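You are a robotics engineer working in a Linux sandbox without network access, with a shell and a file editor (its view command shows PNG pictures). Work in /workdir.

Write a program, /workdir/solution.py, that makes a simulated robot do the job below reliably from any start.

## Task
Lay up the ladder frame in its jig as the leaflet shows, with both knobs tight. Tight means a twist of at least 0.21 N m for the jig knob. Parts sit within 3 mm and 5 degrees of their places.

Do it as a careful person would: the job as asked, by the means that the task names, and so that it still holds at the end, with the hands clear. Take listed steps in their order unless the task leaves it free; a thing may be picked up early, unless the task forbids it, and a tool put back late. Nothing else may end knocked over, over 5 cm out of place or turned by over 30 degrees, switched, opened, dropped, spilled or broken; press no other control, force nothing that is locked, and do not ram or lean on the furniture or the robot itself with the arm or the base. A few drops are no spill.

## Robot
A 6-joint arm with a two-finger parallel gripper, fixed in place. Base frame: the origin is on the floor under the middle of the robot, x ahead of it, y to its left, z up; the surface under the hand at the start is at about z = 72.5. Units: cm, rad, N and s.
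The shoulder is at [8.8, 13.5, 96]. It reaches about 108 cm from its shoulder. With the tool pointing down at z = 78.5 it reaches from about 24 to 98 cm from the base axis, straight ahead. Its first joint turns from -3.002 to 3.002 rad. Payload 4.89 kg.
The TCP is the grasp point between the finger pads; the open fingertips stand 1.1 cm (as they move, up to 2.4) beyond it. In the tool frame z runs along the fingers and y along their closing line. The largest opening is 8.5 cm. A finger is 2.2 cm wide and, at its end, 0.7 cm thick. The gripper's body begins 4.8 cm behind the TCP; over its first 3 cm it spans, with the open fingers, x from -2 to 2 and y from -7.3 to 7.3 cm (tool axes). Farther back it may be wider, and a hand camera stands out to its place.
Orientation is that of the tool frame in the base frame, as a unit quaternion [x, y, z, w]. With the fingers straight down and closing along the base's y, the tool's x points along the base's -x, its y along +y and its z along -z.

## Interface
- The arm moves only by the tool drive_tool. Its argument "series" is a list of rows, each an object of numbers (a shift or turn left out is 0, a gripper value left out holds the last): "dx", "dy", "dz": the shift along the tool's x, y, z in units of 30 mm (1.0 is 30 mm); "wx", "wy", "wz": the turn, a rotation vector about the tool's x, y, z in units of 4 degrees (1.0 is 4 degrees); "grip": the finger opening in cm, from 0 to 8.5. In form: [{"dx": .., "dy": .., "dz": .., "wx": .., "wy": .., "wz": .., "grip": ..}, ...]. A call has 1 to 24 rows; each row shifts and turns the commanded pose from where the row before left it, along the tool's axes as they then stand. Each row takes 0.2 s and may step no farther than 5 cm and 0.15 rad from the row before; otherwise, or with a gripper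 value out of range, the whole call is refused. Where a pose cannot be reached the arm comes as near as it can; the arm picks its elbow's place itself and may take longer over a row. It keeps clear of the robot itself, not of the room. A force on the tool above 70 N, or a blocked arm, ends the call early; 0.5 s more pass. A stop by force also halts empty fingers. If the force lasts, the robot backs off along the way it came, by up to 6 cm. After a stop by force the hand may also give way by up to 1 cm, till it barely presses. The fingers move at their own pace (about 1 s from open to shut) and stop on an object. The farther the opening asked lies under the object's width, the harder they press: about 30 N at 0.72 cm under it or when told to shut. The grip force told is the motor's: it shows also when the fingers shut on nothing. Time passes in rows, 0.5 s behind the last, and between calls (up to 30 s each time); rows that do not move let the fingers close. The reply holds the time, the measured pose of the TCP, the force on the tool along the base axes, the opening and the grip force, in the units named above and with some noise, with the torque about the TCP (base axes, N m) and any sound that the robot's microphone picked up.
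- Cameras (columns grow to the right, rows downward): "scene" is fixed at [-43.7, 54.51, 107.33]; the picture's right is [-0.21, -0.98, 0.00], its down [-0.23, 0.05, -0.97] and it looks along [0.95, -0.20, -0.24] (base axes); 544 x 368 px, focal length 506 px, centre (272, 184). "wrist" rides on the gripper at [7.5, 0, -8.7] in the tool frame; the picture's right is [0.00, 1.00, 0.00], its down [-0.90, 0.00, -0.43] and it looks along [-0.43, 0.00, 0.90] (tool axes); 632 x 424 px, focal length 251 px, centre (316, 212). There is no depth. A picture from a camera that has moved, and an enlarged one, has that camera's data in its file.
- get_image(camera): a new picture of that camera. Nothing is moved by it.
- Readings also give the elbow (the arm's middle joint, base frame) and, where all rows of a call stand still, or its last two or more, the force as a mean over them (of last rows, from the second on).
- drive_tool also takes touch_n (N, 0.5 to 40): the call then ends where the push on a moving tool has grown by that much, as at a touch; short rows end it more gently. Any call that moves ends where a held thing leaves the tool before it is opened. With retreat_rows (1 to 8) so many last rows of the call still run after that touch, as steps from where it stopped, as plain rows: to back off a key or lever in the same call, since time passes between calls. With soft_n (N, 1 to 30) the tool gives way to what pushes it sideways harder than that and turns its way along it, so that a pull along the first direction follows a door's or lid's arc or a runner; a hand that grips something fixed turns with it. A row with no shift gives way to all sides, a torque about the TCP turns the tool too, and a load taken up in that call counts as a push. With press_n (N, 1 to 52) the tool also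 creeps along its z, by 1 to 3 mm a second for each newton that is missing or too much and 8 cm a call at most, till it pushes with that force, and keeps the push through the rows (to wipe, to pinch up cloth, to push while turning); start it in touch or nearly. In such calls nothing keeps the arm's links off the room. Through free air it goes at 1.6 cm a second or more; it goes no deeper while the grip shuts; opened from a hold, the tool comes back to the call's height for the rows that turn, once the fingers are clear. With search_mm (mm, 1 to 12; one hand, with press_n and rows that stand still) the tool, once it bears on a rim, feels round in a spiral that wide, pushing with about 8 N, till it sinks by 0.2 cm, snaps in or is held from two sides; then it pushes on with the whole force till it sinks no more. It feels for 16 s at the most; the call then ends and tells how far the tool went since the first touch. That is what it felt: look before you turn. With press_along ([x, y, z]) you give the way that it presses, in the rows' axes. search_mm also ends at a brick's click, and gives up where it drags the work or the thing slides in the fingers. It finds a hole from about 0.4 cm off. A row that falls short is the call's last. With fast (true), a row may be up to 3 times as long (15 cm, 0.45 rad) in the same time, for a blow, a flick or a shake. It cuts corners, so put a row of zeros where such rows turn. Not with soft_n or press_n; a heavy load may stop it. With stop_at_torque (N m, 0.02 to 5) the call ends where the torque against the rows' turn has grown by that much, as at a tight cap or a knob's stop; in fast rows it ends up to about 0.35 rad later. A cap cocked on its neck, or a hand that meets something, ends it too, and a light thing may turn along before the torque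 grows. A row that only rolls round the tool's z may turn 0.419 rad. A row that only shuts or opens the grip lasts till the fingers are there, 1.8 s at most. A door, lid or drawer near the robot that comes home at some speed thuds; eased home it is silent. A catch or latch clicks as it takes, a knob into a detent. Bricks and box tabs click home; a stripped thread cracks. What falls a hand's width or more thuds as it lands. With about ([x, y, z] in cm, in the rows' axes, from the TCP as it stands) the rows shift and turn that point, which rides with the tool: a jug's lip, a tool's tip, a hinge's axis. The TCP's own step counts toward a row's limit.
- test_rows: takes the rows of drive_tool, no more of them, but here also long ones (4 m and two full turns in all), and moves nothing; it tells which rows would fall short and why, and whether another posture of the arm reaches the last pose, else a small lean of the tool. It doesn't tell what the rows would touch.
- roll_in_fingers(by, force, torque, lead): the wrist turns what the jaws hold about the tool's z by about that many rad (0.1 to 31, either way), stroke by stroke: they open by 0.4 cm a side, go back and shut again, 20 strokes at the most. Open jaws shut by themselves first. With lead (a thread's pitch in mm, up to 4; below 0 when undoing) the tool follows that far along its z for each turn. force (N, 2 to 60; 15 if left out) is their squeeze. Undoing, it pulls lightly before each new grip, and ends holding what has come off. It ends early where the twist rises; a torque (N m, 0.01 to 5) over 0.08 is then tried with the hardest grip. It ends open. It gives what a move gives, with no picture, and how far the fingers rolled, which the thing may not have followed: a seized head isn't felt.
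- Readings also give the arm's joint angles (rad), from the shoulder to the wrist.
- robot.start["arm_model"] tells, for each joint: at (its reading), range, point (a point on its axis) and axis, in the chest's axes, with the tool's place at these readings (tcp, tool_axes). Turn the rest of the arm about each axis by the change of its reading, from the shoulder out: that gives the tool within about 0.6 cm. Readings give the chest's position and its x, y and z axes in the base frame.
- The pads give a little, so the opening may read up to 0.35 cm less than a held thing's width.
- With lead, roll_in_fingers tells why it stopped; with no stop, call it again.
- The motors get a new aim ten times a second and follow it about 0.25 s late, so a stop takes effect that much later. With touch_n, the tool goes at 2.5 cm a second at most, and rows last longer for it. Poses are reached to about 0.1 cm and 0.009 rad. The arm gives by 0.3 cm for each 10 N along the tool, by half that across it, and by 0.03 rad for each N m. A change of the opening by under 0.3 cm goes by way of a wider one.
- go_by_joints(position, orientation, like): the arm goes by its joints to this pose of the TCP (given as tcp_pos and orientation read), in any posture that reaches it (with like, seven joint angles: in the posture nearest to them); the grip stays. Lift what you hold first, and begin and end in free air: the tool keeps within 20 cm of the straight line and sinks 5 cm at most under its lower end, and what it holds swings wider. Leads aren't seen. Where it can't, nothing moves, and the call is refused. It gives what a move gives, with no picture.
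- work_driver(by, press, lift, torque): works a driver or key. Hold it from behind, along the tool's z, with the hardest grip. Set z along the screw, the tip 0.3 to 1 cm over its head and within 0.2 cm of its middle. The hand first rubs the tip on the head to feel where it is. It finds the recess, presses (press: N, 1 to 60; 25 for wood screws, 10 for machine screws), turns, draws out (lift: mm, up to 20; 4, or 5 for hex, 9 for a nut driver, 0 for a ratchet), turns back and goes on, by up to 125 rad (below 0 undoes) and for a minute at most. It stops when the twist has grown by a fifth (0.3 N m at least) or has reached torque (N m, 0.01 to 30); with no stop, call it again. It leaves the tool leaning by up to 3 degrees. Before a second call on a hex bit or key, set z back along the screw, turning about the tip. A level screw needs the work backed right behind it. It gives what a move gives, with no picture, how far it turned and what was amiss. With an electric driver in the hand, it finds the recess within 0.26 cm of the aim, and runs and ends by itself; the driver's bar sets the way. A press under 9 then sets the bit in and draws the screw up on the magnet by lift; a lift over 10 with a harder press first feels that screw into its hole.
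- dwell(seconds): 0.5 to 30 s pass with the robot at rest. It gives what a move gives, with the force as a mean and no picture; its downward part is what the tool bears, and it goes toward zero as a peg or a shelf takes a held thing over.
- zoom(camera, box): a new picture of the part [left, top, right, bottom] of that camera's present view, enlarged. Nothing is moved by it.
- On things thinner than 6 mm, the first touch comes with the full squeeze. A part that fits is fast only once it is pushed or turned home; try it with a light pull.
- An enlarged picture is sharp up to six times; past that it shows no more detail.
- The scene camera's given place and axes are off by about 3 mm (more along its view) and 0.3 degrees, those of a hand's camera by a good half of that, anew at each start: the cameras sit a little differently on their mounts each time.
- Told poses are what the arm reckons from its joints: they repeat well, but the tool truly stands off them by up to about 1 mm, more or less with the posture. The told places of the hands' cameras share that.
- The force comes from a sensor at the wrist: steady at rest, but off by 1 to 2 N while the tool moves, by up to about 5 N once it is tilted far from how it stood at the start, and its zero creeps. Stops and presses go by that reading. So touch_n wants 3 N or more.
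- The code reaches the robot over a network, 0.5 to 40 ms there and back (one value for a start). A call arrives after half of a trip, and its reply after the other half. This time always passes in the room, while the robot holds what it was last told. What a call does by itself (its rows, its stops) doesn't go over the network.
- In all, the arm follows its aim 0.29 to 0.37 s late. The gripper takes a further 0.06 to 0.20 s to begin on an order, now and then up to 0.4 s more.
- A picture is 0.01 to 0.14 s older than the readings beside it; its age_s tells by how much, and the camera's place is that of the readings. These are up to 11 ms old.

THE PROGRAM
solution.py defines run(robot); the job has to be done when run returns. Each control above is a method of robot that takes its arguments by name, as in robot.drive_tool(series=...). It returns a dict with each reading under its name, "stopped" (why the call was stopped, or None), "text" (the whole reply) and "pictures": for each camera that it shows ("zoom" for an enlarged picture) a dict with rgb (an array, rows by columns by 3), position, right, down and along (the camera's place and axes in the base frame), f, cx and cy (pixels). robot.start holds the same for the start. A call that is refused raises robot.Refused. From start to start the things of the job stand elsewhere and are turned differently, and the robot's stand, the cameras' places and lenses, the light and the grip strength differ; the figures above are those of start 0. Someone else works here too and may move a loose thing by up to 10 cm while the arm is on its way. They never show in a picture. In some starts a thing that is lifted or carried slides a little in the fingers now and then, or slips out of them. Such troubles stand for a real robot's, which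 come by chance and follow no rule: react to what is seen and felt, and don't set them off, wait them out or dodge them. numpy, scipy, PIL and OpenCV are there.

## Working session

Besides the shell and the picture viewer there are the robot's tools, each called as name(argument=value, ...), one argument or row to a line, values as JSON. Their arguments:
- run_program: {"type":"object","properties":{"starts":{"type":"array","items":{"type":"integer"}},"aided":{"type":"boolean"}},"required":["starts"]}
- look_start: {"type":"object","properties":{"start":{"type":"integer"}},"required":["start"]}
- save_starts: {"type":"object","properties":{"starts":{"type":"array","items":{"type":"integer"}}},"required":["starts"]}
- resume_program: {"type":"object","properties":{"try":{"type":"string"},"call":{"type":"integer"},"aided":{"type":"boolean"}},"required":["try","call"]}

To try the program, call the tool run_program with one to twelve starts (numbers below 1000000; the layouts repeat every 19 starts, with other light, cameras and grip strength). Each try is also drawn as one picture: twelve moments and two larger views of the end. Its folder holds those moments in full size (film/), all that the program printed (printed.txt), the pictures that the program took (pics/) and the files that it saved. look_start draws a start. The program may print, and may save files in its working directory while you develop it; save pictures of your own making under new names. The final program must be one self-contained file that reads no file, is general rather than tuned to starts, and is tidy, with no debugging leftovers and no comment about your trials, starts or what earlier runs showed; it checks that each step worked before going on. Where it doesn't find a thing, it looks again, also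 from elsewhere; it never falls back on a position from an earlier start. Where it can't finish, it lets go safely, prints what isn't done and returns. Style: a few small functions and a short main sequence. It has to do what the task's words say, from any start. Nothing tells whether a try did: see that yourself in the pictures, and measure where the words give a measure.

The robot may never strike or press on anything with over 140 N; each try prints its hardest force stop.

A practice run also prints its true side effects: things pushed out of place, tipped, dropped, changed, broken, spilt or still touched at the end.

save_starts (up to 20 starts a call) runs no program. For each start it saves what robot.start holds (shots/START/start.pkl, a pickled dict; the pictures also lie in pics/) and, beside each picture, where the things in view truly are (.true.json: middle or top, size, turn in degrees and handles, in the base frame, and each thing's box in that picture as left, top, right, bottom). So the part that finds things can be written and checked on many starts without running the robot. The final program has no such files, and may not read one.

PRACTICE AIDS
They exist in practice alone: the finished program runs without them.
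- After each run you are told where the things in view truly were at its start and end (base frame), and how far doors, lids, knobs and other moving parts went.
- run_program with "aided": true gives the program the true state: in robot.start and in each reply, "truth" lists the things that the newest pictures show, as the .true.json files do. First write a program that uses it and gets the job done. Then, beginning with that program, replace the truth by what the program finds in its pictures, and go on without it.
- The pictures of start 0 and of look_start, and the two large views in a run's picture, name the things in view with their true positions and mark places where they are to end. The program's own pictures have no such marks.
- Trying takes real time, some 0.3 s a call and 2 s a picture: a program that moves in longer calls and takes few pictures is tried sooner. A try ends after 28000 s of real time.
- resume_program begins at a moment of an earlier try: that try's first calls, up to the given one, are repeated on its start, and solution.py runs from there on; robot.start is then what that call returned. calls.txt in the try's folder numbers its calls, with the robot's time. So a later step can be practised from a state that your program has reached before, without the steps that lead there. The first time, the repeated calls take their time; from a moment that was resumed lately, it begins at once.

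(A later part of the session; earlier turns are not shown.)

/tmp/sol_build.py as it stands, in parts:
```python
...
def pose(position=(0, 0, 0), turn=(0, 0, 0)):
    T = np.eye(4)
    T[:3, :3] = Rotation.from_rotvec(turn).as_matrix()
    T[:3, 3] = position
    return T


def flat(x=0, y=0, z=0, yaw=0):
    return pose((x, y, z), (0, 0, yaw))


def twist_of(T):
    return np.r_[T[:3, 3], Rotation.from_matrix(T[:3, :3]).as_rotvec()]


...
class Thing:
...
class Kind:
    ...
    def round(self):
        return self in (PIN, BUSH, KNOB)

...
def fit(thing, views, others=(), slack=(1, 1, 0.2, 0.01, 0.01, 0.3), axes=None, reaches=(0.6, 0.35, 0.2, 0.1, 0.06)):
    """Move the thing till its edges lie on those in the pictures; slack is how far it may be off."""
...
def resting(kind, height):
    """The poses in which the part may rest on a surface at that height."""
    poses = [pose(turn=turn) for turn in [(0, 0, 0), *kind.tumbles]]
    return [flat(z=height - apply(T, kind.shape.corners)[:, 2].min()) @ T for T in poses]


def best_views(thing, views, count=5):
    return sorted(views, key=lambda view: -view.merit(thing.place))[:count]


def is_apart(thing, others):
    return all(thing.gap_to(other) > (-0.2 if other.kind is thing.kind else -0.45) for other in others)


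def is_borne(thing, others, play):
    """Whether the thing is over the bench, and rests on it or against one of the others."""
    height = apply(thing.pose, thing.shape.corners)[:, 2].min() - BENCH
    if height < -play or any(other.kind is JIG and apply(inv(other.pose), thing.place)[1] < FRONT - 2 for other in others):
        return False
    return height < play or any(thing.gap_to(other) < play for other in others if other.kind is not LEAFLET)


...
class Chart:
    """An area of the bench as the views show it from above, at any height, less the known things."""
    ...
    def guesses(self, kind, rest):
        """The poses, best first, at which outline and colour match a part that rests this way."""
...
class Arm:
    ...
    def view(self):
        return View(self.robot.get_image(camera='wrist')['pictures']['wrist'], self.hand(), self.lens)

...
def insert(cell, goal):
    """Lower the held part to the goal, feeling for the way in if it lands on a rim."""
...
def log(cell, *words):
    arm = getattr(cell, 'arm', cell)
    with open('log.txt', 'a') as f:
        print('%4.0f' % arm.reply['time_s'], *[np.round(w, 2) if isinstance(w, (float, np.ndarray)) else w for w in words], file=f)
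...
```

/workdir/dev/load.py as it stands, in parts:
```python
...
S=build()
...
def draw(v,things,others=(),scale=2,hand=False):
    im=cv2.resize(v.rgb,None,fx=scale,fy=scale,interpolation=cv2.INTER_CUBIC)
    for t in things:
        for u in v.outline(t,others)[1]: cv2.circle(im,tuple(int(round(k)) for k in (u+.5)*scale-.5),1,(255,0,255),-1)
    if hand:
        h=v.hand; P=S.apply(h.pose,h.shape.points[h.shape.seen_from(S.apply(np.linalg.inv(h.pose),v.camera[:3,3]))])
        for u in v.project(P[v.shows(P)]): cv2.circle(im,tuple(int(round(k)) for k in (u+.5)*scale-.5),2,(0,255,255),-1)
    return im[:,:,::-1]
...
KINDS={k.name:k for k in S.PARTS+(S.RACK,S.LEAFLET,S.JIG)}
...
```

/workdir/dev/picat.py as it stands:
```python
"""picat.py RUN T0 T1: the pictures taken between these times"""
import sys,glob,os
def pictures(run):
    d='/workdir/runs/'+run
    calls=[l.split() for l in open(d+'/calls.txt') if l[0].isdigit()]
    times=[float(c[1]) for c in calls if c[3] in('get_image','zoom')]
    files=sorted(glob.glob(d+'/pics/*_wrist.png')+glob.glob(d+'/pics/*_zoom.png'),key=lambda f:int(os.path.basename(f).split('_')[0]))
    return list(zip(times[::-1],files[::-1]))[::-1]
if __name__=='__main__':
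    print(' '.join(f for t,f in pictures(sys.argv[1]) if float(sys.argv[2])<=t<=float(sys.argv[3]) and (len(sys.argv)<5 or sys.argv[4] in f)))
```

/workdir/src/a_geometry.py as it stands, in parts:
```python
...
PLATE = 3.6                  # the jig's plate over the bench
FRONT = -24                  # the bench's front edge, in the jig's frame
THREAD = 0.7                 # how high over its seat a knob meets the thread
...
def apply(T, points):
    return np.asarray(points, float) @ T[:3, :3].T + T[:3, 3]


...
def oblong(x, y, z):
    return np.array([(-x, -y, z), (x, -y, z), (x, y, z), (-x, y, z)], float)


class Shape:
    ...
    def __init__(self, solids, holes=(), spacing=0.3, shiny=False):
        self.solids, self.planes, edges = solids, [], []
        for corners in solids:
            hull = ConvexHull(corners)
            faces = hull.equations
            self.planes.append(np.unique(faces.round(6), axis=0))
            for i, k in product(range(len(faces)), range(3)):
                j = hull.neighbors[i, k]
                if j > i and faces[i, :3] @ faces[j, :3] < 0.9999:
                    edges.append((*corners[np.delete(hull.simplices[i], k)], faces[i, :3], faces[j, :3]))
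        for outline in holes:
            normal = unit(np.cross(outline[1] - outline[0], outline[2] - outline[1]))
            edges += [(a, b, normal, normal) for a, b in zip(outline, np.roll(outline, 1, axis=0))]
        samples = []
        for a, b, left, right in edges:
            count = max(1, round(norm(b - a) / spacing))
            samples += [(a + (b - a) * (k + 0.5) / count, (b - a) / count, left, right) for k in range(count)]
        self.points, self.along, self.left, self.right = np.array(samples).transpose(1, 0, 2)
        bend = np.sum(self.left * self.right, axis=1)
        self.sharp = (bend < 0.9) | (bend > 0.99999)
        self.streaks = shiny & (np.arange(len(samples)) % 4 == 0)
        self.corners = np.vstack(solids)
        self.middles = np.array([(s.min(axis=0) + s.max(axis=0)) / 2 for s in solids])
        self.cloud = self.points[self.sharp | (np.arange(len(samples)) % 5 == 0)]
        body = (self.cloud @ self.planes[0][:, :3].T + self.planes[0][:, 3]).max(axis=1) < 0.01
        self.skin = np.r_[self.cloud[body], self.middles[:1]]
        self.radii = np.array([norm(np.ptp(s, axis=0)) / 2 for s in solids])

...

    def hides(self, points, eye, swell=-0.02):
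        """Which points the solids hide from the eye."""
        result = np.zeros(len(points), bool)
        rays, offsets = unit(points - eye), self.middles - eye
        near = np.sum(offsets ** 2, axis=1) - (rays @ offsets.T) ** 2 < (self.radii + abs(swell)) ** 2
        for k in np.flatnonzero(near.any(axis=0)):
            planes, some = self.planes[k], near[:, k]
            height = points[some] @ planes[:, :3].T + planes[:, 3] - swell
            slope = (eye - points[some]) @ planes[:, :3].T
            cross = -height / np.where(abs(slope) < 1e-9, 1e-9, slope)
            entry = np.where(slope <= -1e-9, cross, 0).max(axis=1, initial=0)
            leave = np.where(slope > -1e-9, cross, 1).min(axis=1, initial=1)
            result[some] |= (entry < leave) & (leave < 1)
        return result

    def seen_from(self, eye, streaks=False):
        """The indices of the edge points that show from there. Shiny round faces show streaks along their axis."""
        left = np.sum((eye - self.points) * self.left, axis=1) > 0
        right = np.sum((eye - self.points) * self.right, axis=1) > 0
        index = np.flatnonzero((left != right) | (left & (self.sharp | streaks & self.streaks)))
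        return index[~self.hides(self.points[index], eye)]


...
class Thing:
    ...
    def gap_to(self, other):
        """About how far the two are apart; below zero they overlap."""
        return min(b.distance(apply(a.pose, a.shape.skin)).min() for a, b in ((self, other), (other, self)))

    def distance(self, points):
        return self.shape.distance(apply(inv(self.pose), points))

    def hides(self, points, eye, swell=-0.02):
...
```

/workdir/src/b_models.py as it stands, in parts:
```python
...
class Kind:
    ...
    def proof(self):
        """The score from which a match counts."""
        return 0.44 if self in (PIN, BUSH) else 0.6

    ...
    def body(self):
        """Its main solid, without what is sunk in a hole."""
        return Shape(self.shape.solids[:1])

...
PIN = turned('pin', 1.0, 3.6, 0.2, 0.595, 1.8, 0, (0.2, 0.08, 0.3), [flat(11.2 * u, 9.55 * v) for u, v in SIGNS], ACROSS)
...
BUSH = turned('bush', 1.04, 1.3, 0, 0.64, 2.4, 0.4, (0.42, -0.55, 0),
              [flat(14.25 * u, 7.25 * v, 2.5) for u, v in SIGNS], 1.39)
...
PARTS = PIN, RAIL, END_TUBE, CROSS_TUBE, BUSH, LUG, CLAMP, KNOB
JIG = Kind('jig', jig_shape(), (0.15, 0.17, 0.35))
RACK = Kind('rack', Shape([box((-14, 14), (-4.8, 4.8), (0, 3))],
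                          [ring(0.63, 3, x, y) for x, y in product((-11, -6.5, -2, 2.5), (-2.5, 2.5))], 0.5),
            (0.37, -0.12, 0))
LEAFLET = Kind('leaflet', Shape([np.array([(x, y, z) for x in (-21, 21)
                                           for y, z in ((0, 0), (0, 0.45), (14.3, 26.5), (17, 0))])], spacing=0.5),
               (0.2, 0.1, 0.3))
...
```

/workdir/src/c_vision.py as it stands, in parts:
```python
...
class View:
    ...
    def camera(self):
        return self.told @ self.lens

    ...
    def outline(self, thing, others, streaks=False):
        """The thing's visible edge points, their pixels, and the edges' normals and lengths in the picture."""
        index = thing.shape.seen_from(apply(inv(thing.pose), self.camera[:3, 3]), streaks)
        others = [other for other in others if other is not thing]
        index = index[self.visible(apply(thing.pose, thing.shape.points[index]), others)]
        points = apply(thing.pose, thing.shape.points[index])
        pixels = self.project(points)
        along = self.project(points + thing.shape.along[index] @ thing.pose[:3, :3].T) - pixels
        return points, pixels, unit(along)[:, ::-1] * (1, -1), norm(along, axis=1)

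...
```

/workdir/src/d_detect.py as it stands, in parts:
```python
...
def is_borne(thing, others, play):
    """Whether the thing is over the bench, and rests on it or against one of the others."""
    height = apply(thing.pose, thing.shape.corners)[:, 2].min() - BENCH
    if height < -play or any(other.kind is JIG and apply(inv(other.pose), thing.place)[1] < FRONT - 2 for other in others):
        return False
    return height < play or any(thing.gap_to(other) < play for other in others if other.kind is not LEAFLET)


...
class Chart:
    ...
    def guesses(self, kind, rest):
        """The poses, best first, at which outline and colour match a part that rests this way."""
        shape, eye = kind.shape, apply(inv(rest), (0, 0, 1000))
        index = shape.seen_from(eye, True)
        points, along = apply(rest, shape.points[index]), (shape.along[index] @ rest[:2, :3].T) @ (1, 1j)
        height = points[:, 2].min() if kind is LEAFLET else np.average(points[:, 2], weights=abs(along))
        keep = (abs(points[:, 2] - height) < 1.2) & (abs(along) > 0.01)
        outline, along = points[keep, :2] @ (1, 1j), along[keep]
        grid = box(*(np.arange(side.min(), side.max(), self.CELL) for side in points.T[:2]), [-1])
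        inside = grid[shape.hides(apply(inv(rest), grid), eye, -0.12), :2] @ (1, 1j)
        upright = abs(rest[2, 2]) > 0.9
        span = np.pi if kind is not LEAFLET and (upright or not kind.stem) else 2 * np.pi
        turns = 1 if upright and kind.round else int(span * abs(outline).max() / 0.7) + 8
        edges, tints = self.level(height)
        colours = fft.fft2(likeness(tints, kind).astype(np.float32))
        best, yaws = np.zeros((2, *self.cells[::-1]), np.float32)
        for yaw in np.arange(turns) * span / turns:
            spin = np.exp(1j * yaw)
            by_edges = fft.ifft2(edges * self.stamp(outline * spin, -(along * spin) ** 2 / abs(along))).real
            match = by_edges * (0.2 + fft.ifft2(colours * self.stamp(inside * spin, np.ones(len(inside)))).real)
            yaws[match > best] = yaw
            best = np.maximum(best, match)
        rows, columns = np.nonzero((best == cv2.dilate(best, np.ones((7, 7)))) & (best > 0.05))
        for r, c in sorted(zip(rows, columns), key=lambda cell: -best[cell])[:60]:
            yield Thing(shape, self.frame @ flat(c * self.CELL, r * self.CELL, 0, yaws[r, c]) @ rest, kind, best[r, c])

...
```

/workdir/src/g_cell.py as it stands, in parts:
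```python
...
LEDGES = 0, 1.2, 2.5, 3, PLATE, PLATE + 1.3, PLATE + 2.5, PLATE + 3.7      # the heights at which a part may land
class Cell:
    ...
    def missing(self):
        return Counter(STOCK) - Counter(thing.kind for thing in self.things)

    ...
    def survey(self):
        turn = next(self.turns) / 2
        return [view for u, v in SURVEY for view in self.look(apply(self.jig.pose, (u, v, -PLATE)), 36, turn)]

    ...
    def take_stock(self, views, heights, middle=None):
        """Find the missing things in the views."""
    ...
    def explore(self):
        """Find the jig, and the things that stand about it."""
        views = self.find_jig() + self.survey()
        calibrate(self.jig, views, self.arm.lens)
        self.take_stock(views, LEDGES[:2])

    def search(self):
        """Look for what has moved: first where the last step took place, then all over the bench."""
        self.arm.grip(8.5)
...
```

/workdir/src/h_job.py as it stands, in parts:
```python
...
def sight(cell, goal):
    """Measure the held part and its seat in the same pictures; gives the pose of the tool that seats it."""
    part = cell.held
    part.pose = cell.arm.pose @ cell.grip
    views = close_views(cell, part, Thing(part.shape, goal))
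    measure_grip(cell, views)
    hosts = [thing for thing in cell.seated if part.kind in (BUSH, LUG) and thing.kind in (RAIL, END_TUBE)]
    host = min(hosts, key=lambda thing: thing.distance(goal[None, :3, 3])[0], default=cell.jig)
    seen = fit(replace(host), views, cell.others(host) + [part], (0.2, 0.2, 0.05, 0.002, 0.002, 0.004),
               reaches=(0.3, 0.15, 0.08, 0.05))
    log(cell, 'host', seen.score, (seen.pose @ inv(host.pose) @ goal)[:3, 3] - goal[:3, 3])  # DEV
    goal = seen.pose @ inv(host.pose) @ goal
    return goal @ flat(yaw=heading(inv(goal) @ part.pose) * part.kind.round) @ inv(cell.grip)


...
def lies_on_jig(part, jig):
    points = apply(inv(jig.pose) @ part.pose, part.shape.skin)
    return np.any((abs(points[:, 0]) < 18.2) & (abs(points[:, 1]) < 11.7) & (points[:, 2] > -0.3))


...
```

View /tmp/m.png

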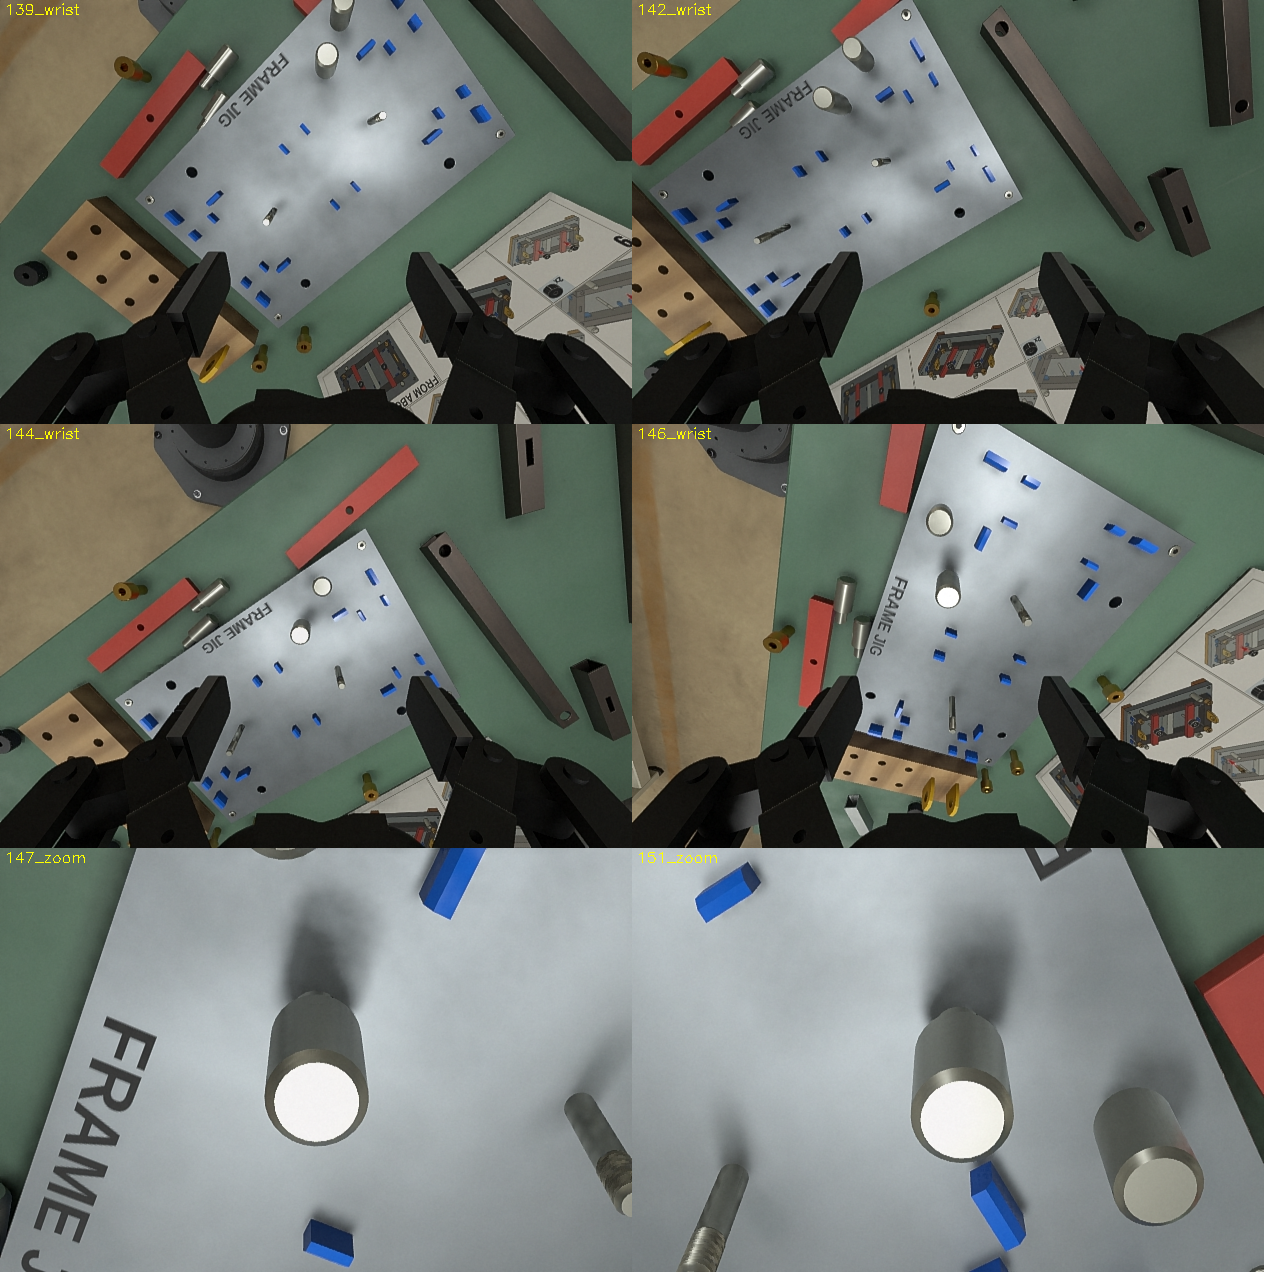

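```bash
cd /workdir && cat > /tmp/t27.py <<'EOF'
import sys; sys.path.insert(0,'/workdir/dev')
from cases import *
run,t0,t1=sys.argv[1],float(sys.argv[2]),float(sys.argv[3])
f=[x for x in sorted(glob.glob('/workdir/runs/%s/search_*.pkl'%run)) if float(x[-10:-4])<=t0][-1]
(lens,rows),*_=pickle.load(open(f,'rb')); things=[S.Thing(KINDS[k].shape,np.array(T),KINDS[k],1.0) for k,T,_ in rows]
print([ (x.kind.name,S.twist_of(np.linalg.inv(things[0].pose)@x.pose).round(2)) for x in things if x.kind is S.LEAFLET])
ims=[S and draw(view(p,np.array(lens)),things,things,1) for t,p in pictures(run) if t0<=t<=t1][:int(sys.argv[4])]
while len(ims)%2: ims.append(ims[0]*0)
ims=[cv2.resize(np.ascontiguousarray(i),(632,424)) for i in ims]
cv2.imwrite('/tmp/m.png',np.vstack([np.hstack(ims[i:i+2]) for i in range(0,len(ims),2)]))
EOF
python /tmp/t27.py 018_start2 394 411 4
```

```text
[('leaflet', array([-13.4 , -23.33,  -3.6 ,  -0.  ,  -0.  ,  -3.14]))]
```

View /tmp/m.png

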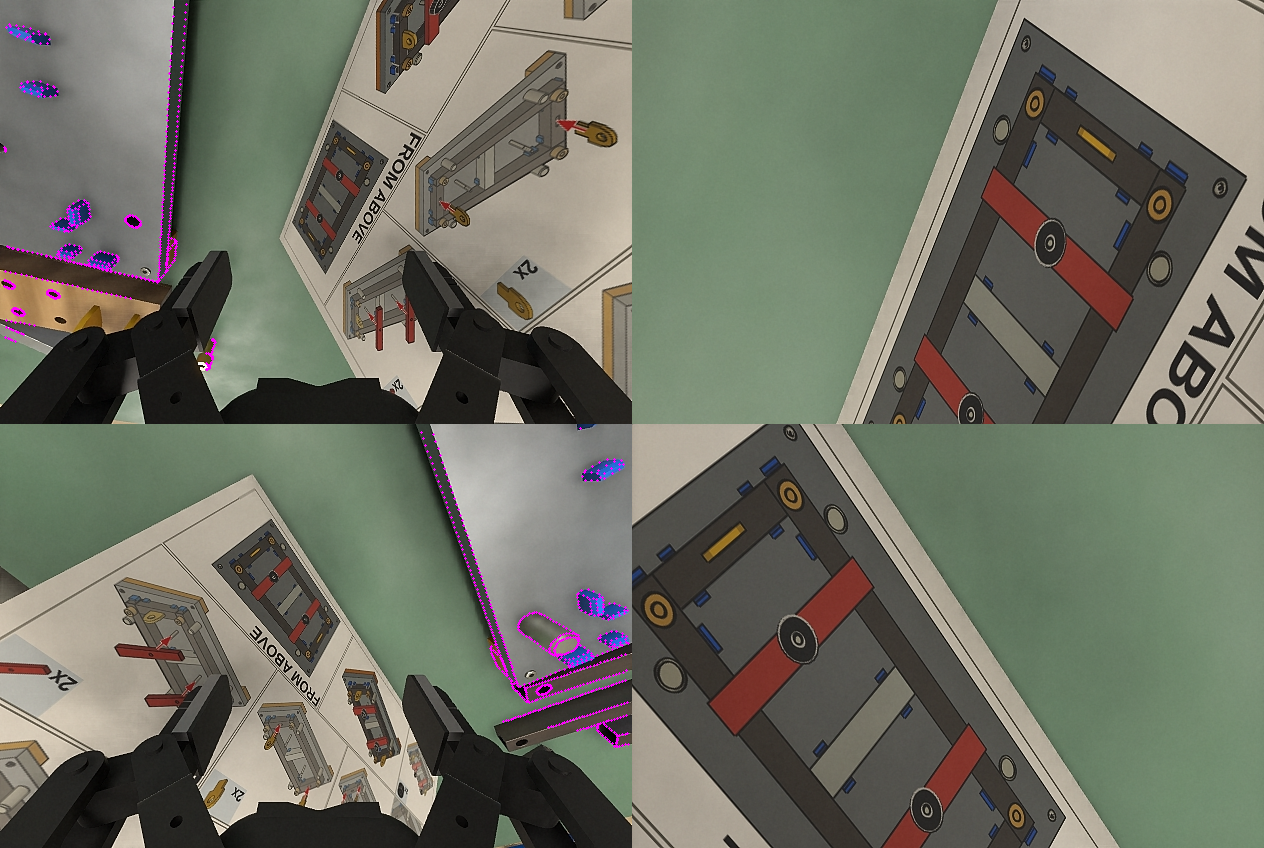

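```bash
cd /workdir && cat > /tmp/t28.py <<'EOF'
import sys; sys.path.insert(0,'/workdir/dev')
from cases import *
for d in sorted(glob.glob('/workdir/runs/01[5-9]*')):
    f=sorted(glob.glob(d+'/state_*.pkl'))
    if not f: continue
    lens,rows=pickle.load(open(f[0],'rb')); J=np.array(rows[0][1])
    print(d[-12:],[ (k,S.twist_of(np.linalg.inv(J)@np.array(T)).round(1)[[0,1,5]]) for k,T,_ in rows if k in('leaflet','rack')],len(rows))
EOF
python /tmp/t28.py; grep -h leaflet runs/01[678]*/log.txt | head; head -5 runs/018_start2/log.txt
```

```text
s/015_start0 [('leaflet', array([-9.2, 24.5, -0. ])), ('rack', array([27.7, -2.8,  1.6]))] 22
/015_start10 [('leaflet', array([ 3.2, 24. ,  0. ])), ('rack', array([28.5, -4.2,  1.5]))] 22
s/015_start4 [('leaflet', array([-11.8,  21.4,  -0.1])), ('rack', array([28. , -2. ,  1.6]))] 22
s/015_start6 [('rack', array([28. , -2. ,  1.6])), ('leaflet', array([-5.3, 25.3, -0. ]))] 22
s/015_start8 [('leaflet', array([ 3.3, 24.9, -0. ])), ('rack', array([28. , -2. ,  1.6]))] 22
s/015_start9 [('leaflet', array([ 0.9, 22.6, -0.1])), ('rack', array([28. , -2. ,  1.6]))] 22
s/016_start1 [('leaflet', array([11.6, 23.8, -0. ])), ('rack', array([28. , -2. ,  1.6]))] 22
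/016_start12 [('leaflet', array([-2.1, 21.2,  0. ])), ('rack', array([27.8, -0.6,  1.6]))] 22
/016_start17 [('leaflet', array([ 0.9, 19.6, -0.1])), ('rack', array([28. , -2. ,  1.6]))] 22
s/016_start2 [('rack', array([28. , -2. ,  1.6])), ('leaflet', array([-10.8, -23.3,  -3.1]))] 22
s/017_start1 [('leaflet', array([11.6, 23.8, -0. ])), ('rack', array([28. , -2. ,  1.6]))] 22
s/017_start2 [('rack', array([28. , -2. ,  1.6])), ('leaflet', array([-11.8, -23.3,  -3.1]))] 22
s/017_start3 [('leaflet', array([-11.4,  21.9,   0.1])), ('rack', array([28.8,  2.3,  1.6]))] 22
s/017_start5 [('leaflet', array([ 1.6, 21.6,  0. ])), ('rack', array([28. , -2. ,  1.6]))] 22
s/018_start1 [('leaflet', array([11.6, 23.8, -0. ])), ('rack', array([28. , -2. ,  1.6]))] 22
/018_start11 [('leaflet', array([ 1.1, 23.3,  0. ])), ('rack', array([28. , -2. ,  1.6]))] 22
s/018_start2 [('rack', array([28. , -2. ,  1.6])), ('leaflet', array([-13.4, -23.3,  -3.1]))] 22
  45 match leaflet 0.68 [-11.83 -23.34  -3.6   -0.    -0.    -3.14]
  45 match leaflet 0.69 [-13.4  -23.33  -3.6   -0.    -0.    -3.14]
  45 match leaflet 0.69 [-13.4  -23.33  -3.6   -0.    -0.    -3.14]
  45 match pin 0.72 [ 26.91 -18.9   -1.8   -0.    -0.     0.04]
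  45 match pin 0.72 [46.93 -5.69 -1.8  -0.   -0.    0.07]
  45 match bush 0.71 [ 42.32 -15.58  -1.2   -0.    -0.     0.01]
  45 match pin 0.64 [ 20.82 -13.    -1.8   -0.    -0.     0.02]
```

```bash
cd /workdir && cat >> dev/cases.py <<'EOF'
def opening(run):
    """the views of a run's first survey, and the things as then found"""
    f=sorted(glob.glob('/workdir/runs/%s/state_*.pkl'%run))[0]; lens,rows=pickle.load(open(f,'rb')); lens=np.array(lens)
    things=[S.Thing(KINDS[k].shape,np.array(T),KINDS[k],1.0) for k,T,_ in rows]
    files=[p for t,p in pictures(run) if 'wrist' in p][1:17]
    return [view(p,lens) for p in files],things
EOF
cat > /tmp/t29.py <<'EOF'
import sys,time; sys.path.insert(0,'/workdir/dev')
from cases import *
from itertools import islice
for run in sys.argv[1:]:
    V,things=opening(run); jig=things[0]
    ch=S.Chart(V,jig.pose@S.flat(-2,8,-S.PLATE),(132,76),[jig]); t=time.time()
    for rest in S.resting(S.LEAFLET,0):
        out=[]
        for g in islice((g for g in ch.guesses(S.LEAFLET,rest) if S.is_borne(g,[jig],.7) and S.is_apart(g,[jig])),10):
            s0=g.score; p0=S.twist_of(np.linalg.inv(jig.pose)@g.pose).round(1)[[0,1,5]]
            S.fit(g,S.best_views(g,ch.views),[jig],(2,2,.003,.0003,.0003,.2),reaches=(3,2,1.2,.6,.3))
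            out.append('%.2f%s>%.2f%s'%(s0,p0,g.score,S.twist_of(np.linalg.inv(jig.pose)@g.pose).round(1)[[0,1,5]]))
        print(run,'%.0fs'%(time.time()-t),' '.join(out).replace('  ',' '))
EOF
python /tmp/t29.py 018_start2 017_start3 015_start6 015_start4
```

```text
018_start2 2s 0.43[-12.6 36.4 -0. ]>0.55[-13.2 36.5 -0. ] 0.42[-12.6 -23.4 -3.1]>0.69[-13.4 -23.3 -3.1] 0.42[-10.8 36.4 -0. ]>0.62[-10.8 36.5 -0. ] 0.42[-9.8 36.4 -0. ]>0.55[-7. 36.5 -0. ] 0.42[-10.8 -23.4 -3.1]>0.73[-10.8 -23.3 -3.1] 0.42[-11.8 -23.4 -3.1]>0.73[-10.8 -23.3 -3.1] 0.42[-8.8 36.4 -0. ]>0.56[-7. 36.5 -0. ] 0.42[ -9.8 -23.4 -3.1]>0.74[ -7.3 -23.3 -3.1] 0.42[ -8.8 -23.4 -3.1]>0.75[ -7.2 -23.3 -3.1] 0.42[-7.8 36.4 -0. ]>0.55[-7. 36.5 -0. ]
017_start3 2s 0.45[-12.6 39.  -3.1]>0.82[-12.4 39.  -3.1] 0.45[-11.8 22.  0.1]>0.98[-11.4 21.9  0.1] 0.42[-9.8 22.2 0.1]>0.98[-11.4 21.9  0.1] 0.40[-15.6 38.8 -3.1]>0.74[-13.9 38.9 -3.1] 0.39[-14.6 21.8  0.1]>0.88[-12.4 21.9  0.1] 0.38[-12.6 36.4  0. ]>0.30[-12.1 36.3 -0. ] 0.38[-12.6 -23.4 -3.1]>0.69[-12.6 -23.3 -3.1] 0.38[-11.8 36.4  0. ]>0.33[-12.2 36.7 -0.1] 0.38[-9.8 36.4 0. ]>0.39[-12.  35.7  0. ] 0.38[-11.8 -23.4 -3.1]>0.69[-12.6 -23.3 -3.1]
015_start6 2s 0.42[-5.8 25.6 -0. ]>0.95[-5.4 25.4 -0. ] 0.42[-5.4 42.6 3.1]>0.78[-5.1 42.6 3.1] 0.41[-6.4 42.6 3.1]>0.78[-5.1 42.6 3.1] 0.39[-1.8 25.4 -0. ]>0.96[-5.4 25.4 -0. ] 0.38[-1.4 42.4 3.1]>0.84[-5.1 42.7 3.1] 0.35[ 1.2 25.4 -0. ]>0.66[ 1.7 25.3 -0. ] 0.35[ 1.6 42.4 3.1]>0.55[-1.1 42.6 3.1] 0.34[ 2.6 42.4 3.1]>0.53[ 0.1 42.6 3.1] 0.32[-5.2 36.4 -0. ]>0.41[-5.3 36.3 -0. ] 0.32[ -5.2 -23.4 -3.1]>0.69[ -2.1 -23.3  3.1]
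015_start4 2s 0.41[-11.4 38.6  3.1]>0.83[-10.8 38.5  3.1] 0.40[-12.2 21.6 -0.1]>0.97[-11.8 21.4 -0.1] 0.38[-9.8 38.4 3.1]>0.83[-10.8 38.5  3.1] 0.37[-9.6 21.4 -0.1]>0.97[-11.8 21.4 -0.1] 0.36[-14.8 38.8  3.1]>0.71[-14.4 38.7  3.1] 0.36[-15.8 21.8 -0.1]>0.82[-14.9 21.6 -0.1] 0.34[-5.8 38.2 3.1]>0.67[-6.7 38.3 3.1] 0.34[-12.2 36.6  0. ]>0.37[-12.  35.7  0. ] 0.34[-13.2 36.6  0. ]>0.37[-12.  35.7  0. ] 0.34[-14.2 36.6  0. ]>0.38[-12.  35.6  0. ]
```

```bash
cd /workdir && for f in runs/0{09,10,11,12,13,14,15,16,17,18}_*; do l=$f/log.txt; [ -f $l ] || l=$f/printed.txt; grep -B4 -A2 -E "TROUBLE.*(left the tool|slipped|not seen in)" $l | grep -v host | grep -E "seen|grip|TROUBLE|match" | cut -c1-110 | sed "s/  */ /g; s|^|${f#runs/} |"; done | head -50; python - <<'EOF'
import glob,collections,numpy as np,re
D=collections.defaultdict(list)
for f in glob.glob('/workdir/runs/017*/log.txt'):
    kind=None
    for l in open(f):
        m=re.match(r'\s*\d+ (seen|PLACED) ([a-z ]+) ([\d.]+)',l)
        if m: kind=m[2]; D[kind,m[1]].append(float(m[3]))
        m=re.match(r'\s*\d+ in hand ([\d.]+) ([\d.]+)',l)
        if m: D[kind,'hand'].append(float(m[1]))
for k,v in sorted(D.items()): print(k,len(v),np.percentile(v,[0,10,50,100]).round(2))
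EOF
```

```text
015_start10  146 seen pin 0.78 [0.06 0.03 0. 0. 0. 0.01] grasp 0.02 [ 46.65 -11.98 2.02 -0.84 3.02 -0.01]
015_start10  153 grip 2.0 41.7 [-0.04 -0.01 -0.08 -0. 0. -0. ] [0.2, 0.1, 0.8] [0.02, 0.04, -0.02]
015_start10  155 TROUBLE 0.0 [79.31 -0.69 81.61] | stopped in row 6: the held thing left the tool; the commanded pose is 
015_start10  227 seen rail 0.91 [ 0.04 -0.03 -0.03 0. 0. 0. ] grasp 0.32 [-23.04 -2.51 -0.01 2.24 -2.17 -0.0
015_start10  236 grip 2.52 41.2 [-0.06 -0.08 0.01 0. 0. 0. ] [0.0, -0.1, 0.7] [-0.05, 0.0, 0.01]
015_start10  238 TROUBLE 0.0 [36.72 55.29 79.42] -0.0001, 1.0]] | stopped in row 1: the held thing left the tool; the comm
015_start10  251 seen rail 0.9 [-0.01 -0.03 -0.03 -0. 0. -0. ] grasp 0.29 [-23.02 -2.47 -0.03 -2.25 2.19 0. 
015_start10  260 grip 2.47 41.5 [-0.02 -0.05 -0. 0. -0. -0. ] [1.1, 0.4, 1.3] [-0.3, 0.43, -0.02]
015_start10  264 TROUBLE 0.0 [39.45 51.16 87.54] .0001, -0.0002, 1.0]] | stopped in row 8: the held thing left the tool; t
015_start10  527 seen bush 0.85 [ 0.01 0.03 -0.01 0. -0. 0.01] grasp 0.27 [20.13 11.93 1.49 0.4 -3.11 -0.02]
015_start10  533 grip 2.08 41.8 [ 0.01 0.01 0.07 0. -0. -0. ] [-0.1, -0.5, 0.8] [0.07, -0.02, 0.01]
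015_start10  537 TROUBLE 0.0 [75.17 35.24 85.99] , 1.0]] | stopped in row 8: the held thing left the tool; the commanded p
015_start4  61 seen pin 0.75 [ 0.02 0.03 0. -0. -0. -0.01] grasp 0.02 [23.71 17.57 2.02 -1.52 2.74 0.02]
015_start4  68 grip 1.98 23.7 [ 0.01 0.02 -0.01 0. -0. -0. ] [0.1, -1.7, 0.0] [0.23, 0.03, 0.01]
015_start4  70 TROUBLE 0.0 [84.08 36.36 81.41] 0.0001, 1.0]] | stopped in row 1: the held thing left the tool; the comm
015_start6  61 seen pin 0.67 [-0. 0.05 0. -0. -0. -0.01] grasp 0.01 [23.62 13.97 2.05 -1.59 2.7 0. ]
015_start6  68 grip 1.96 38.4 [-0.04 0.06 -0.05 0. -0. -0. ] [0.3, -0.3, 0.9] [-0.02, 0.02, 0.0]
015_start6  74 TROUBLE 0.0 [34.65 41.84 89.59] 0.0005, 1.0]] | stopped in row 18: the held thing left the tool; the com
017_start5  265 seen rail 0.91 [ 0.02 -0.02 -0. -0. -0. -0. ] grasp 0.77 2.5 [-22.3 2.25 0.26 -2.24 2.2 
017_start5  273 grip 2.48 43.2 [-0. -0. -0.02 0. -0. 0. ] [0.3, 0.7, 0.5] [-0.17, 0.16, -0.01]
017_start5  276 TROUBLE the part slipped out of the fingers 0.0 [45.42 51.38 85.45] | stopped in row 7: the held thing l
017_start5  285 match rail 0.93 [-22.22 2.19 -3.6 0. 0. 1.6 ]
017_start5  296 seen rail 0.91 [ 0.01 -0.03 -0. -0. 0. -0. ] grasp 0.84 2.5 [-22.22 2.19 0.26 2.25 -2.19 
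('bush', 'PLACED') 21 [0.74 0.76 0.81 0.86]
('bush', 'hand') 32 [0.63 0.64 0.67 0.73]
('bush', 'seen') 16 [0.72 0.72 0.74 0.79]
('clamp', 'PLACED') 8 [0.9  0.9  0.91 0.92]
('clamp', 'hand') 16 [0.84 0.86 0.9  0.93]
('clamp', 'seen') 9 [0.94 0.94 0.95 0.96]
('cross tube', 'PLACED') 7 [0.93 0.93 0.93 0.95]
('cross tube', 'hand') 8 [0.89 0.9  0.92 0.94]
('cross tube', 'seen') 4 [0.93 0.93 0.94 0.95]
('end tube', 'PLACED') 8 [0.86 0.87 0.88 0.91]
('end tube', 'hand') 19 [0.48 0.66 0.87 0.91]
('end tube', 'seen') 8 [0.85 0.85 0.88 0.91]
('knob', 'PLACED') 8 [0.83 0.84 0.84 0.87]
('knob', 'hand') 16 [0.71 0.72 0.76 0.78]
('knob', 'seen') 10 [0.83 0.84 0.88 0.91]
('lug', 'PLACED') 8 [0.75 0.76 0.84 0.86]
('lug', 'hand') 16 [0.69 0.76 0.79 0.84]
('lug', 'seen') 8 [0.74 0.75 0.78 0.84]
('pin', 'PLACED') 16 [0.55 0.59 0.72 0.77]
('pin', 'hand') 32 [0.51 0.59 0.62 0.67]
('pin', 'seen') 16 [0.54 0.58 0.66 0.7 ]
('rail', 'PLACED') 11 [0.89 0.9  0.91 0.94]
('rail', 'hand') 16 [0.87 0.9  0.91 0.94]
('rail', 'seen') 10 [0.9  0.9  0.91 0.93]
```

```bash
cd /workdir && python - <<'EOF'
import re
def sub(f,a,b,n=1):
    s=open(f).read(); assert s.count(a)>=1,(f,a); open(f,'w').write(s.replace(a,b))
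sub('src/a_geometry.py',"FRONT = -24                  # the bench's front edge, in the jig's frame","FRONT, BACK = -24, 35        # the bench's edges, in the jig's frame")
sub('src/a_geometry.py',"self.solids, self.planes, edges = solids, [], []","self.solids, self.planes, self.bores, edges = solids, [], [], []")
sub('src/a_geometry.py',"""            edges += [(a, b, normal, normal) for a, b in zip(outline, np.roll(outline, 1, axis=0))]
""","""            edges += [(a, b, normal, normal) for a, b in zip(outline, np.roll(outline, 1, axis=0))]
            self.bores.append((outline.mean(axis=0), normal, norm(outline[0] - outline.mean(axis=0))))
""")
sub('src/a_geometry.py',"""        body = (self.cloud @ self.planes[0][:, :3].T + self.planes[0][:, 3]).max(axis=1) < 0.01
        self.skin = np.r_[self.cloud[body], self.middles[:1]]
""","")
sub('src/a_geometry.py',"""    def hides(self, points, eye, swell=-0.02):
        \"\"\"Which points the solids""","""    def clearance(self, points):
        \"\"\"The least distance of the points; those in a hole count as touching.\"\"\"
        distances = self.distance(points)
        sunk = np.flatnonzero(distances < 0)
        for middle, axis, radius in self.bores * bool(len(sunk)):
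            distances[sunk[norm(np.cross(points[sunk] - middle, axis), axis=1) < radius + 0.25]] = 0
        return distances.min()

    def hides(self, points, eye, swell=-0.02):
        \"\"\"Which points the solids""")
sub('src/a_geometry.py',"""        return min(b.distance(apply(a.pose, a.shape.skin)).min() for a, b in ((self, other), (other, self)))

    def distance(self, points):
        return self.shape.distance(apply(inv(self.pose), points))
""","""        return min(b.shape.clearance(apply(inv(b.pose) @ a.pose, np.r_[a.shape.cloud, a.shape.middles]))
                   for a, b in ((self, other), (other, self)))
""")
sub('src/a_geometry.py',"Shiny round faces show streaks along their axis.","Shiny round faces may show streaks.")
sub('src/h_job.py',"host = min(hosts, key=lambda thing: thing.distance(goal[None, :3, 3])[0], default=cell.jig)","host = min(hosts, key=Thing(part.shape, goal).gap_to, default=cell.jig)")
sub('src/h_job.py',"part.shape.skin","part.kind.body.cloud")
sub('src/b_models.py',"""(-2.5, 2.5))], 0.5),
""","""(-2.5, 2.5))]
                          + [oblong(0.36, 1.26, 3) + (x, 0, 0) for x in (7, 11.5)], 0.5),
""")
sub('src/b_models.py',"return 0.44 if self in (PIN, BUSH) else 0.6","return 0.54 if self in (PIN, BUSH) else 0.6 if self in PARTS else 0.75")
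sub('src/c_vision.py',"""        index = thing.shape.seen_from(apply(inv(thing.pose), self.camera[:3, 3]), streaks)""","""        index = thing.shape.seen_from(apply(inv(thing.pose), self.camera[:3, 3]), streaks and abs(thing.pose[2, 2]) < 0.7)""")
sub('src/d_detect.py',"""    if height < -play or any(other.kind is JIG and apply(inv(other.pose), thing.place)[1] < FRONT - 2 for other in others):
        return False
""","""    depths = [apply(inv(other.pose), thing.place)[1] for other in others if other.kind is JIG]
    if height < -play or not all(FRONT - 2 < depth < BACK for depth in depths):
        return False
""")
sub('src/d_detect.py',"""        span = np.pi if kind is not LEAFLET and (upright or not kind.stem) else 2 * np.pi
""","""        span = 1.2 if kind is LEAFLET else np.pi if upright or not kind.stem else 2 * np.pi
""")
sub('src/d_detect.py',"for yaw in np.arange(turns) * span / turns:","for yaw in (np.arange(turns) - turns // 2) * span / turns:")
sub('src/g_cell.py',"""        self.take_stock(views, LEDGES[:2])
""","""        self.take_stock(views, LEDGES[:2])
        if self.missing():
            self.take_stock(views + self.survey(), LEDGES)
""")
EOF
grep -n "\.distance(" src/*.py | cut -c1-140; grep -n "skin" src/*.py dev/*.py; export OMP_NUM_THREADS=1 OPENBLAS_NUM_THREADS=1; (python /tmp/t29.py 018_start2 017_start3 015_start6 015_start4 | cut -c1-250 &  python /tmp/t26.py 018_start11 018_start2 | cut -c1-200; wait)
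```

```text
src/a_geometry.py:116:        distances = self.distance(points)
src/f_plan.py:21:        room = shape.distance(apply(inv(T), near), within).min(initial=within)
src/f_plan.py:25:                room = min(room, thing.shape.distance(apply(inv(thing.pose), close), within).min())
018_start2 1s 0.40[-10.4 23.4 -0. ]>0.97[-10.2 23.2 -0. ] 0.38[-12.4 23.4 -0. ]>0.97[-10.2 23.2 -0. ] 0.37[-7.4 23.2 -0. ]>0.97[-10.2 23.2 -0. ] 0.28[-20.  23.4 -0. ]>0.75[-21.  23.4 -0. ] 0.27[-21.  23.4 -0. ]>0.75[-21.  23.4 -0. ] 0.26[-22.  23.4 -
017_start3 1s 0.47[-12.  22.  0.1]>0.98[-11.4 21.9  0.1] 0.45[-10.  22.2  0.1]>0.98[-11.4 21.9  0.1] 0.42[-15.  21.8  0.1]>0.78[-14.5 21.7  0.1] 0.40[-7. 22.4 0.1]>0.71[-5.6 22.3 0.1] 0.38[-6. 22.4 0.1]>0.76[-4.6 22.3 0.1] 0.37[-18.  21.6  0.1]>0.71[
015_start6 1s 0.44[-5.8 25.6 -0. ]>0.95[-5.4 25.4 -0. ] 0.39[-1.8 25.4 -0. ]>0.96[-5.4 25.4 -0. ] 0.19[ 61.6 -23.4 -0. ]>0.35[ 61.4 -23.3  0. ] 0.19[ 63.6 -23.4 -0. ]>0.31[ 62.2 -23.3  0. ] 0.19[ 60.6 -23.4 -0. ]>0.33[ 58.8 -23.3  0. ] 0.19[ 62.6 -23
015_start4 1s 0.41[-12.4 21.6 -0.1]>0.97[-11.8 21.4 -0.1] 0.38[-10.  21.4 -0.1]>0.97[-11.8 21.4 -0.1] 0.38[-15.  21.8 -0.1]>0.84[-12.9 21.5 -0.1] 0.35[-7. 21.2 -0.1]>0.75[-8. 21.2 -0.1] 0.33[-18.  22.  -0.1]>0.80[-15.6 21.6 -0.1] 0.30[-4. 21. -0.1]>0
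start11 136.4 [('pin', 90), ('pin', 90)] 0.64*(0.1) 0.51[ 23 -18  -2] 0.48*(1.2) 0.40[  4 -14   0] 0.32[  0 -12   4] 6s
start11 205.0 [('pin', 0)] 0.87*(0.1) 0.38[ -2 -11   1] 0.34[-14 -24  -3] 0.31[ -8 -26  -2] 0.30[ -6 -24  -2] 6s
start11 473.4 [('pin', 0), ('pin', 90)] 0.83*(0.1) 0.74*(0.1) 0.45[ -2 -11   1] 0.35[ -7 -14  -3] 0.34[  2 -13   0] 5s
start11 704.0 [('pin', 90), ('pin', 90), ('clamp', 0)] 0.93*(0.1) 0.39[-18 -15  -2] 0.39[-17 -15  -1] 0.37[-19 -15  -4] 0.37[ 14 -16   0] 5s
start11 704.0 [('pin', 90), ('pin', 90), ('clamp', 0)] 0.79*(0.1) 0.72*(0.1) 0.39[  6 -14   0] 0.33[  3 -11   4] 0.31*(2.8) 10s
start11 769.1 [('pin', 90)] 0.57*(0.5) 0.37[  7 -13   0] 0.34[ 11 -11   2] 0.33[ -1 -11   1] 0.28[ 13 -10   5] 6s
start11 861.3 [('pin', 90)] 0.65*(0.3) 0.29[ 11 -21  -2] 0.27[ 7 12 -3] 0.24[10 -8  2] 0.23[  2 -21  -1] 6s
start11 992.6 [('rail', 87)] 0.82*(0.5) 0.32[ 0 12  5] 0.27*(2.9) 0.26[ -9 -21  -2] 0.25[ -9 -21  -1] 7s
start11 1114.8 [('rail', 90)] 0.37[2 9 4] 0.25[ -9 -18  -1] 0.25[ -9 -17   1] 0.25[ -9 -19   1] 0.25[ -9 -23  -4] 7s
start11 1198.2 [('rail', 90)] 0.33[20  2 -4] 0.31[1 9 4] 0.22[ 4 23  1] 0.21[21  2  0] 0.20[  2 -11   3] 7s
start11 1282.3 [('rail', 90)] 0.33[-1  8  4] 0.27[21  2 -2] 0.24[ -9 -23  -4] 0.23[ 11 -17   0] 0.23[  2 -12  -1] 7s
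start11 1352.7 [('rail', 90)] 0.28[-1  8  4] 0.23[19  1 -2] 0.23[20 -4  1] 0.19[ 0 14 -1] 0.17[ -5 -11   1] 7s
start11 1426.2 [('rail', 90)] 0.25[ 3 12  4] 0.22[-1  7  4] 0.21[ -9 -21  -2] 0.20[ 4 13  3] 0.18[ 3 14 -1] 7s
start11 1488.9 [('rail', 90)] 0.32[-1  9  4] 0.31[20  0 -4] 0.27[20 -4  1] 0.23[ 1 22 -1] 0.22[23  0 -2] 7s
start11 1582.2 [('rail', 90)] 0.35[  0 -22   1] 0.35[ -9 -23  -2] 0.33[0 9 4] 0.32[  1 -11   4] 0.29[  0 -11   3] 8s
start11 1664.2 [('rail', 90)] 0.34[-1  8  4] 0.33[1 8 5] 0.28[21  2 -2] 0.23[ -9 -23  -4] 0.22[  9 -17   0] 7s
start11 1734.3 [('rail', 90)] 0.29[-1  8  4] 0.25[20 -4  1] 0.23[20 -1 -2] 0.19[ 2 14 -1] 0.17[18  7  3] 7s
start11 1816.6 [('rail', 90)] 0.24[1 8 5] 0.23[ 4 12  4] 0.21[-1 12  1] 0.19[-11 -23  -4] 0.19[ 7 14 -1] 7s
start11 1878.2 [('rail', 90)] 0.53[  8 -11   3] 0.49[  2 -23  -2] 0.43[ 13 -22   0] 0.33[  7 -14  -4] 0.28[0 9 4] 7s
start2 117.2 [('pin', 90)] 0.67*(0.1) 0.47[  3 -11   1] 0.44*(2.5) 0.37[ -5 -11   1] 0.30[20 -1  1] 5s
start2 189.8 [('pin', 90)] 0.82*(0.1) 0.58[ 8 23 -3] 0.55[-3 23 -3] 0.50[-25  26  -2] 0.42[-14  27  -2] 5s
start2 311.3 [('pin', 0)] 0.69*(0.1) 0.43[ -3 -11   1] 0.29[ 13 -24  -3] 0.26[10 20  0] 0.26[33 -9  1] 5s
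start2 443.5 [('pin', 0)] 0.55[-12  24  -3] 0.54[-26  24  -3] 0.43[-23  25   0] 0.36[-10  35   0] 0.32[ 4 29  0] 4s
start2 624.7 [('pin', 90)] 0.56[-12  26  -3] 0.54[-26  27  -3] 0.42[-2 31  0] 0.39[ 3 31 -2] 0.34[-4 25 -2] 4s
start2 669.3 [('pin', 90)] 0.53[-12  26  -3] 0.53[-25  27  -3] 0.48[-9 26 -3] 0.46[-26  29   0] 0.38[ 1 33 -2] 5s
start2 704.6 [('pin', 90)] 0.56[ 6 31 -3] 0.54[-12  26  -3] 0.44[-25  29   0] 0.37[-19  27  -2] 0.37[ 8 25 -2] 4s
start2 852.9 [('pin', 90)] 0.59*(0.5) 0.40[-15 -11   1] 0.36[ -7 -11   4] 0.35[-13 -11   4] 0.34[-10 -13   0] 5s
start2 901.0 [('pin', 90)] 0.83*(0.1) 0.61[ 9 28 -3] 0.60[ 1 28 -3] 0.51[-9 28 -3] 0.40[-3 29 -2] 5s
start2 968.4 [('rail', 88)] 0.80*(0.4) 0.50*(2.9) 0.45[-7 28 -4] 0.35*(2.9) 0.25[  0 -12  -1] 7s
start2 1076.5 [('rail', 90)] 0.94*(0.1) 0.34*(2.4) 0.34[-35  13   1] 0.16[-18  -3  -1] 0.14[-19  -2   0] 6s
start2 1136.9 [('rail', 90)] 0.94*(0.0) 0.36*(2.4) 0.31*(2.5) 0.28[-24  -3  -1] 0.17[-35   5  -1] 7s
start2 1202.9 [('rail', 90)] 0.91*(0.1) 0.51*(2.5) 0.40[-37  -2   0] 0.32[-19  -4   1] 0.31[-5  7  4] 7s
start2 1264.0 [('rail', 160)] 0.27[-35  -2  -2] 0.27*(2.7) 0.25[-19  -4  -1] 0.24[-36  -4   0] 0.24[-27 -16   0] 7s
start2 1351.4 [('end tube', 0), ('rail', 180)] 0.95*(0.0) 0.93*(0.0) 0.85[-30 -10  -2] 0.84[-26   4  -2] 0.75[-29 -11  -4] 11s
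start2 1392.2 [('rail', 90)] 0.78*(0.3) 0.50[-8 -2  5] 0.32[ -2 -12   0] 0.31[20 -5 -4] 0.25[-1  4  3] 7s
start2 1487.5 [('rail', 90)] 0.93*(0.1) 0.55[-26  14  -2] 0.49[-23  -5   0] 0.38*(2.6) 0.33[-22   9  -1] 6s
```

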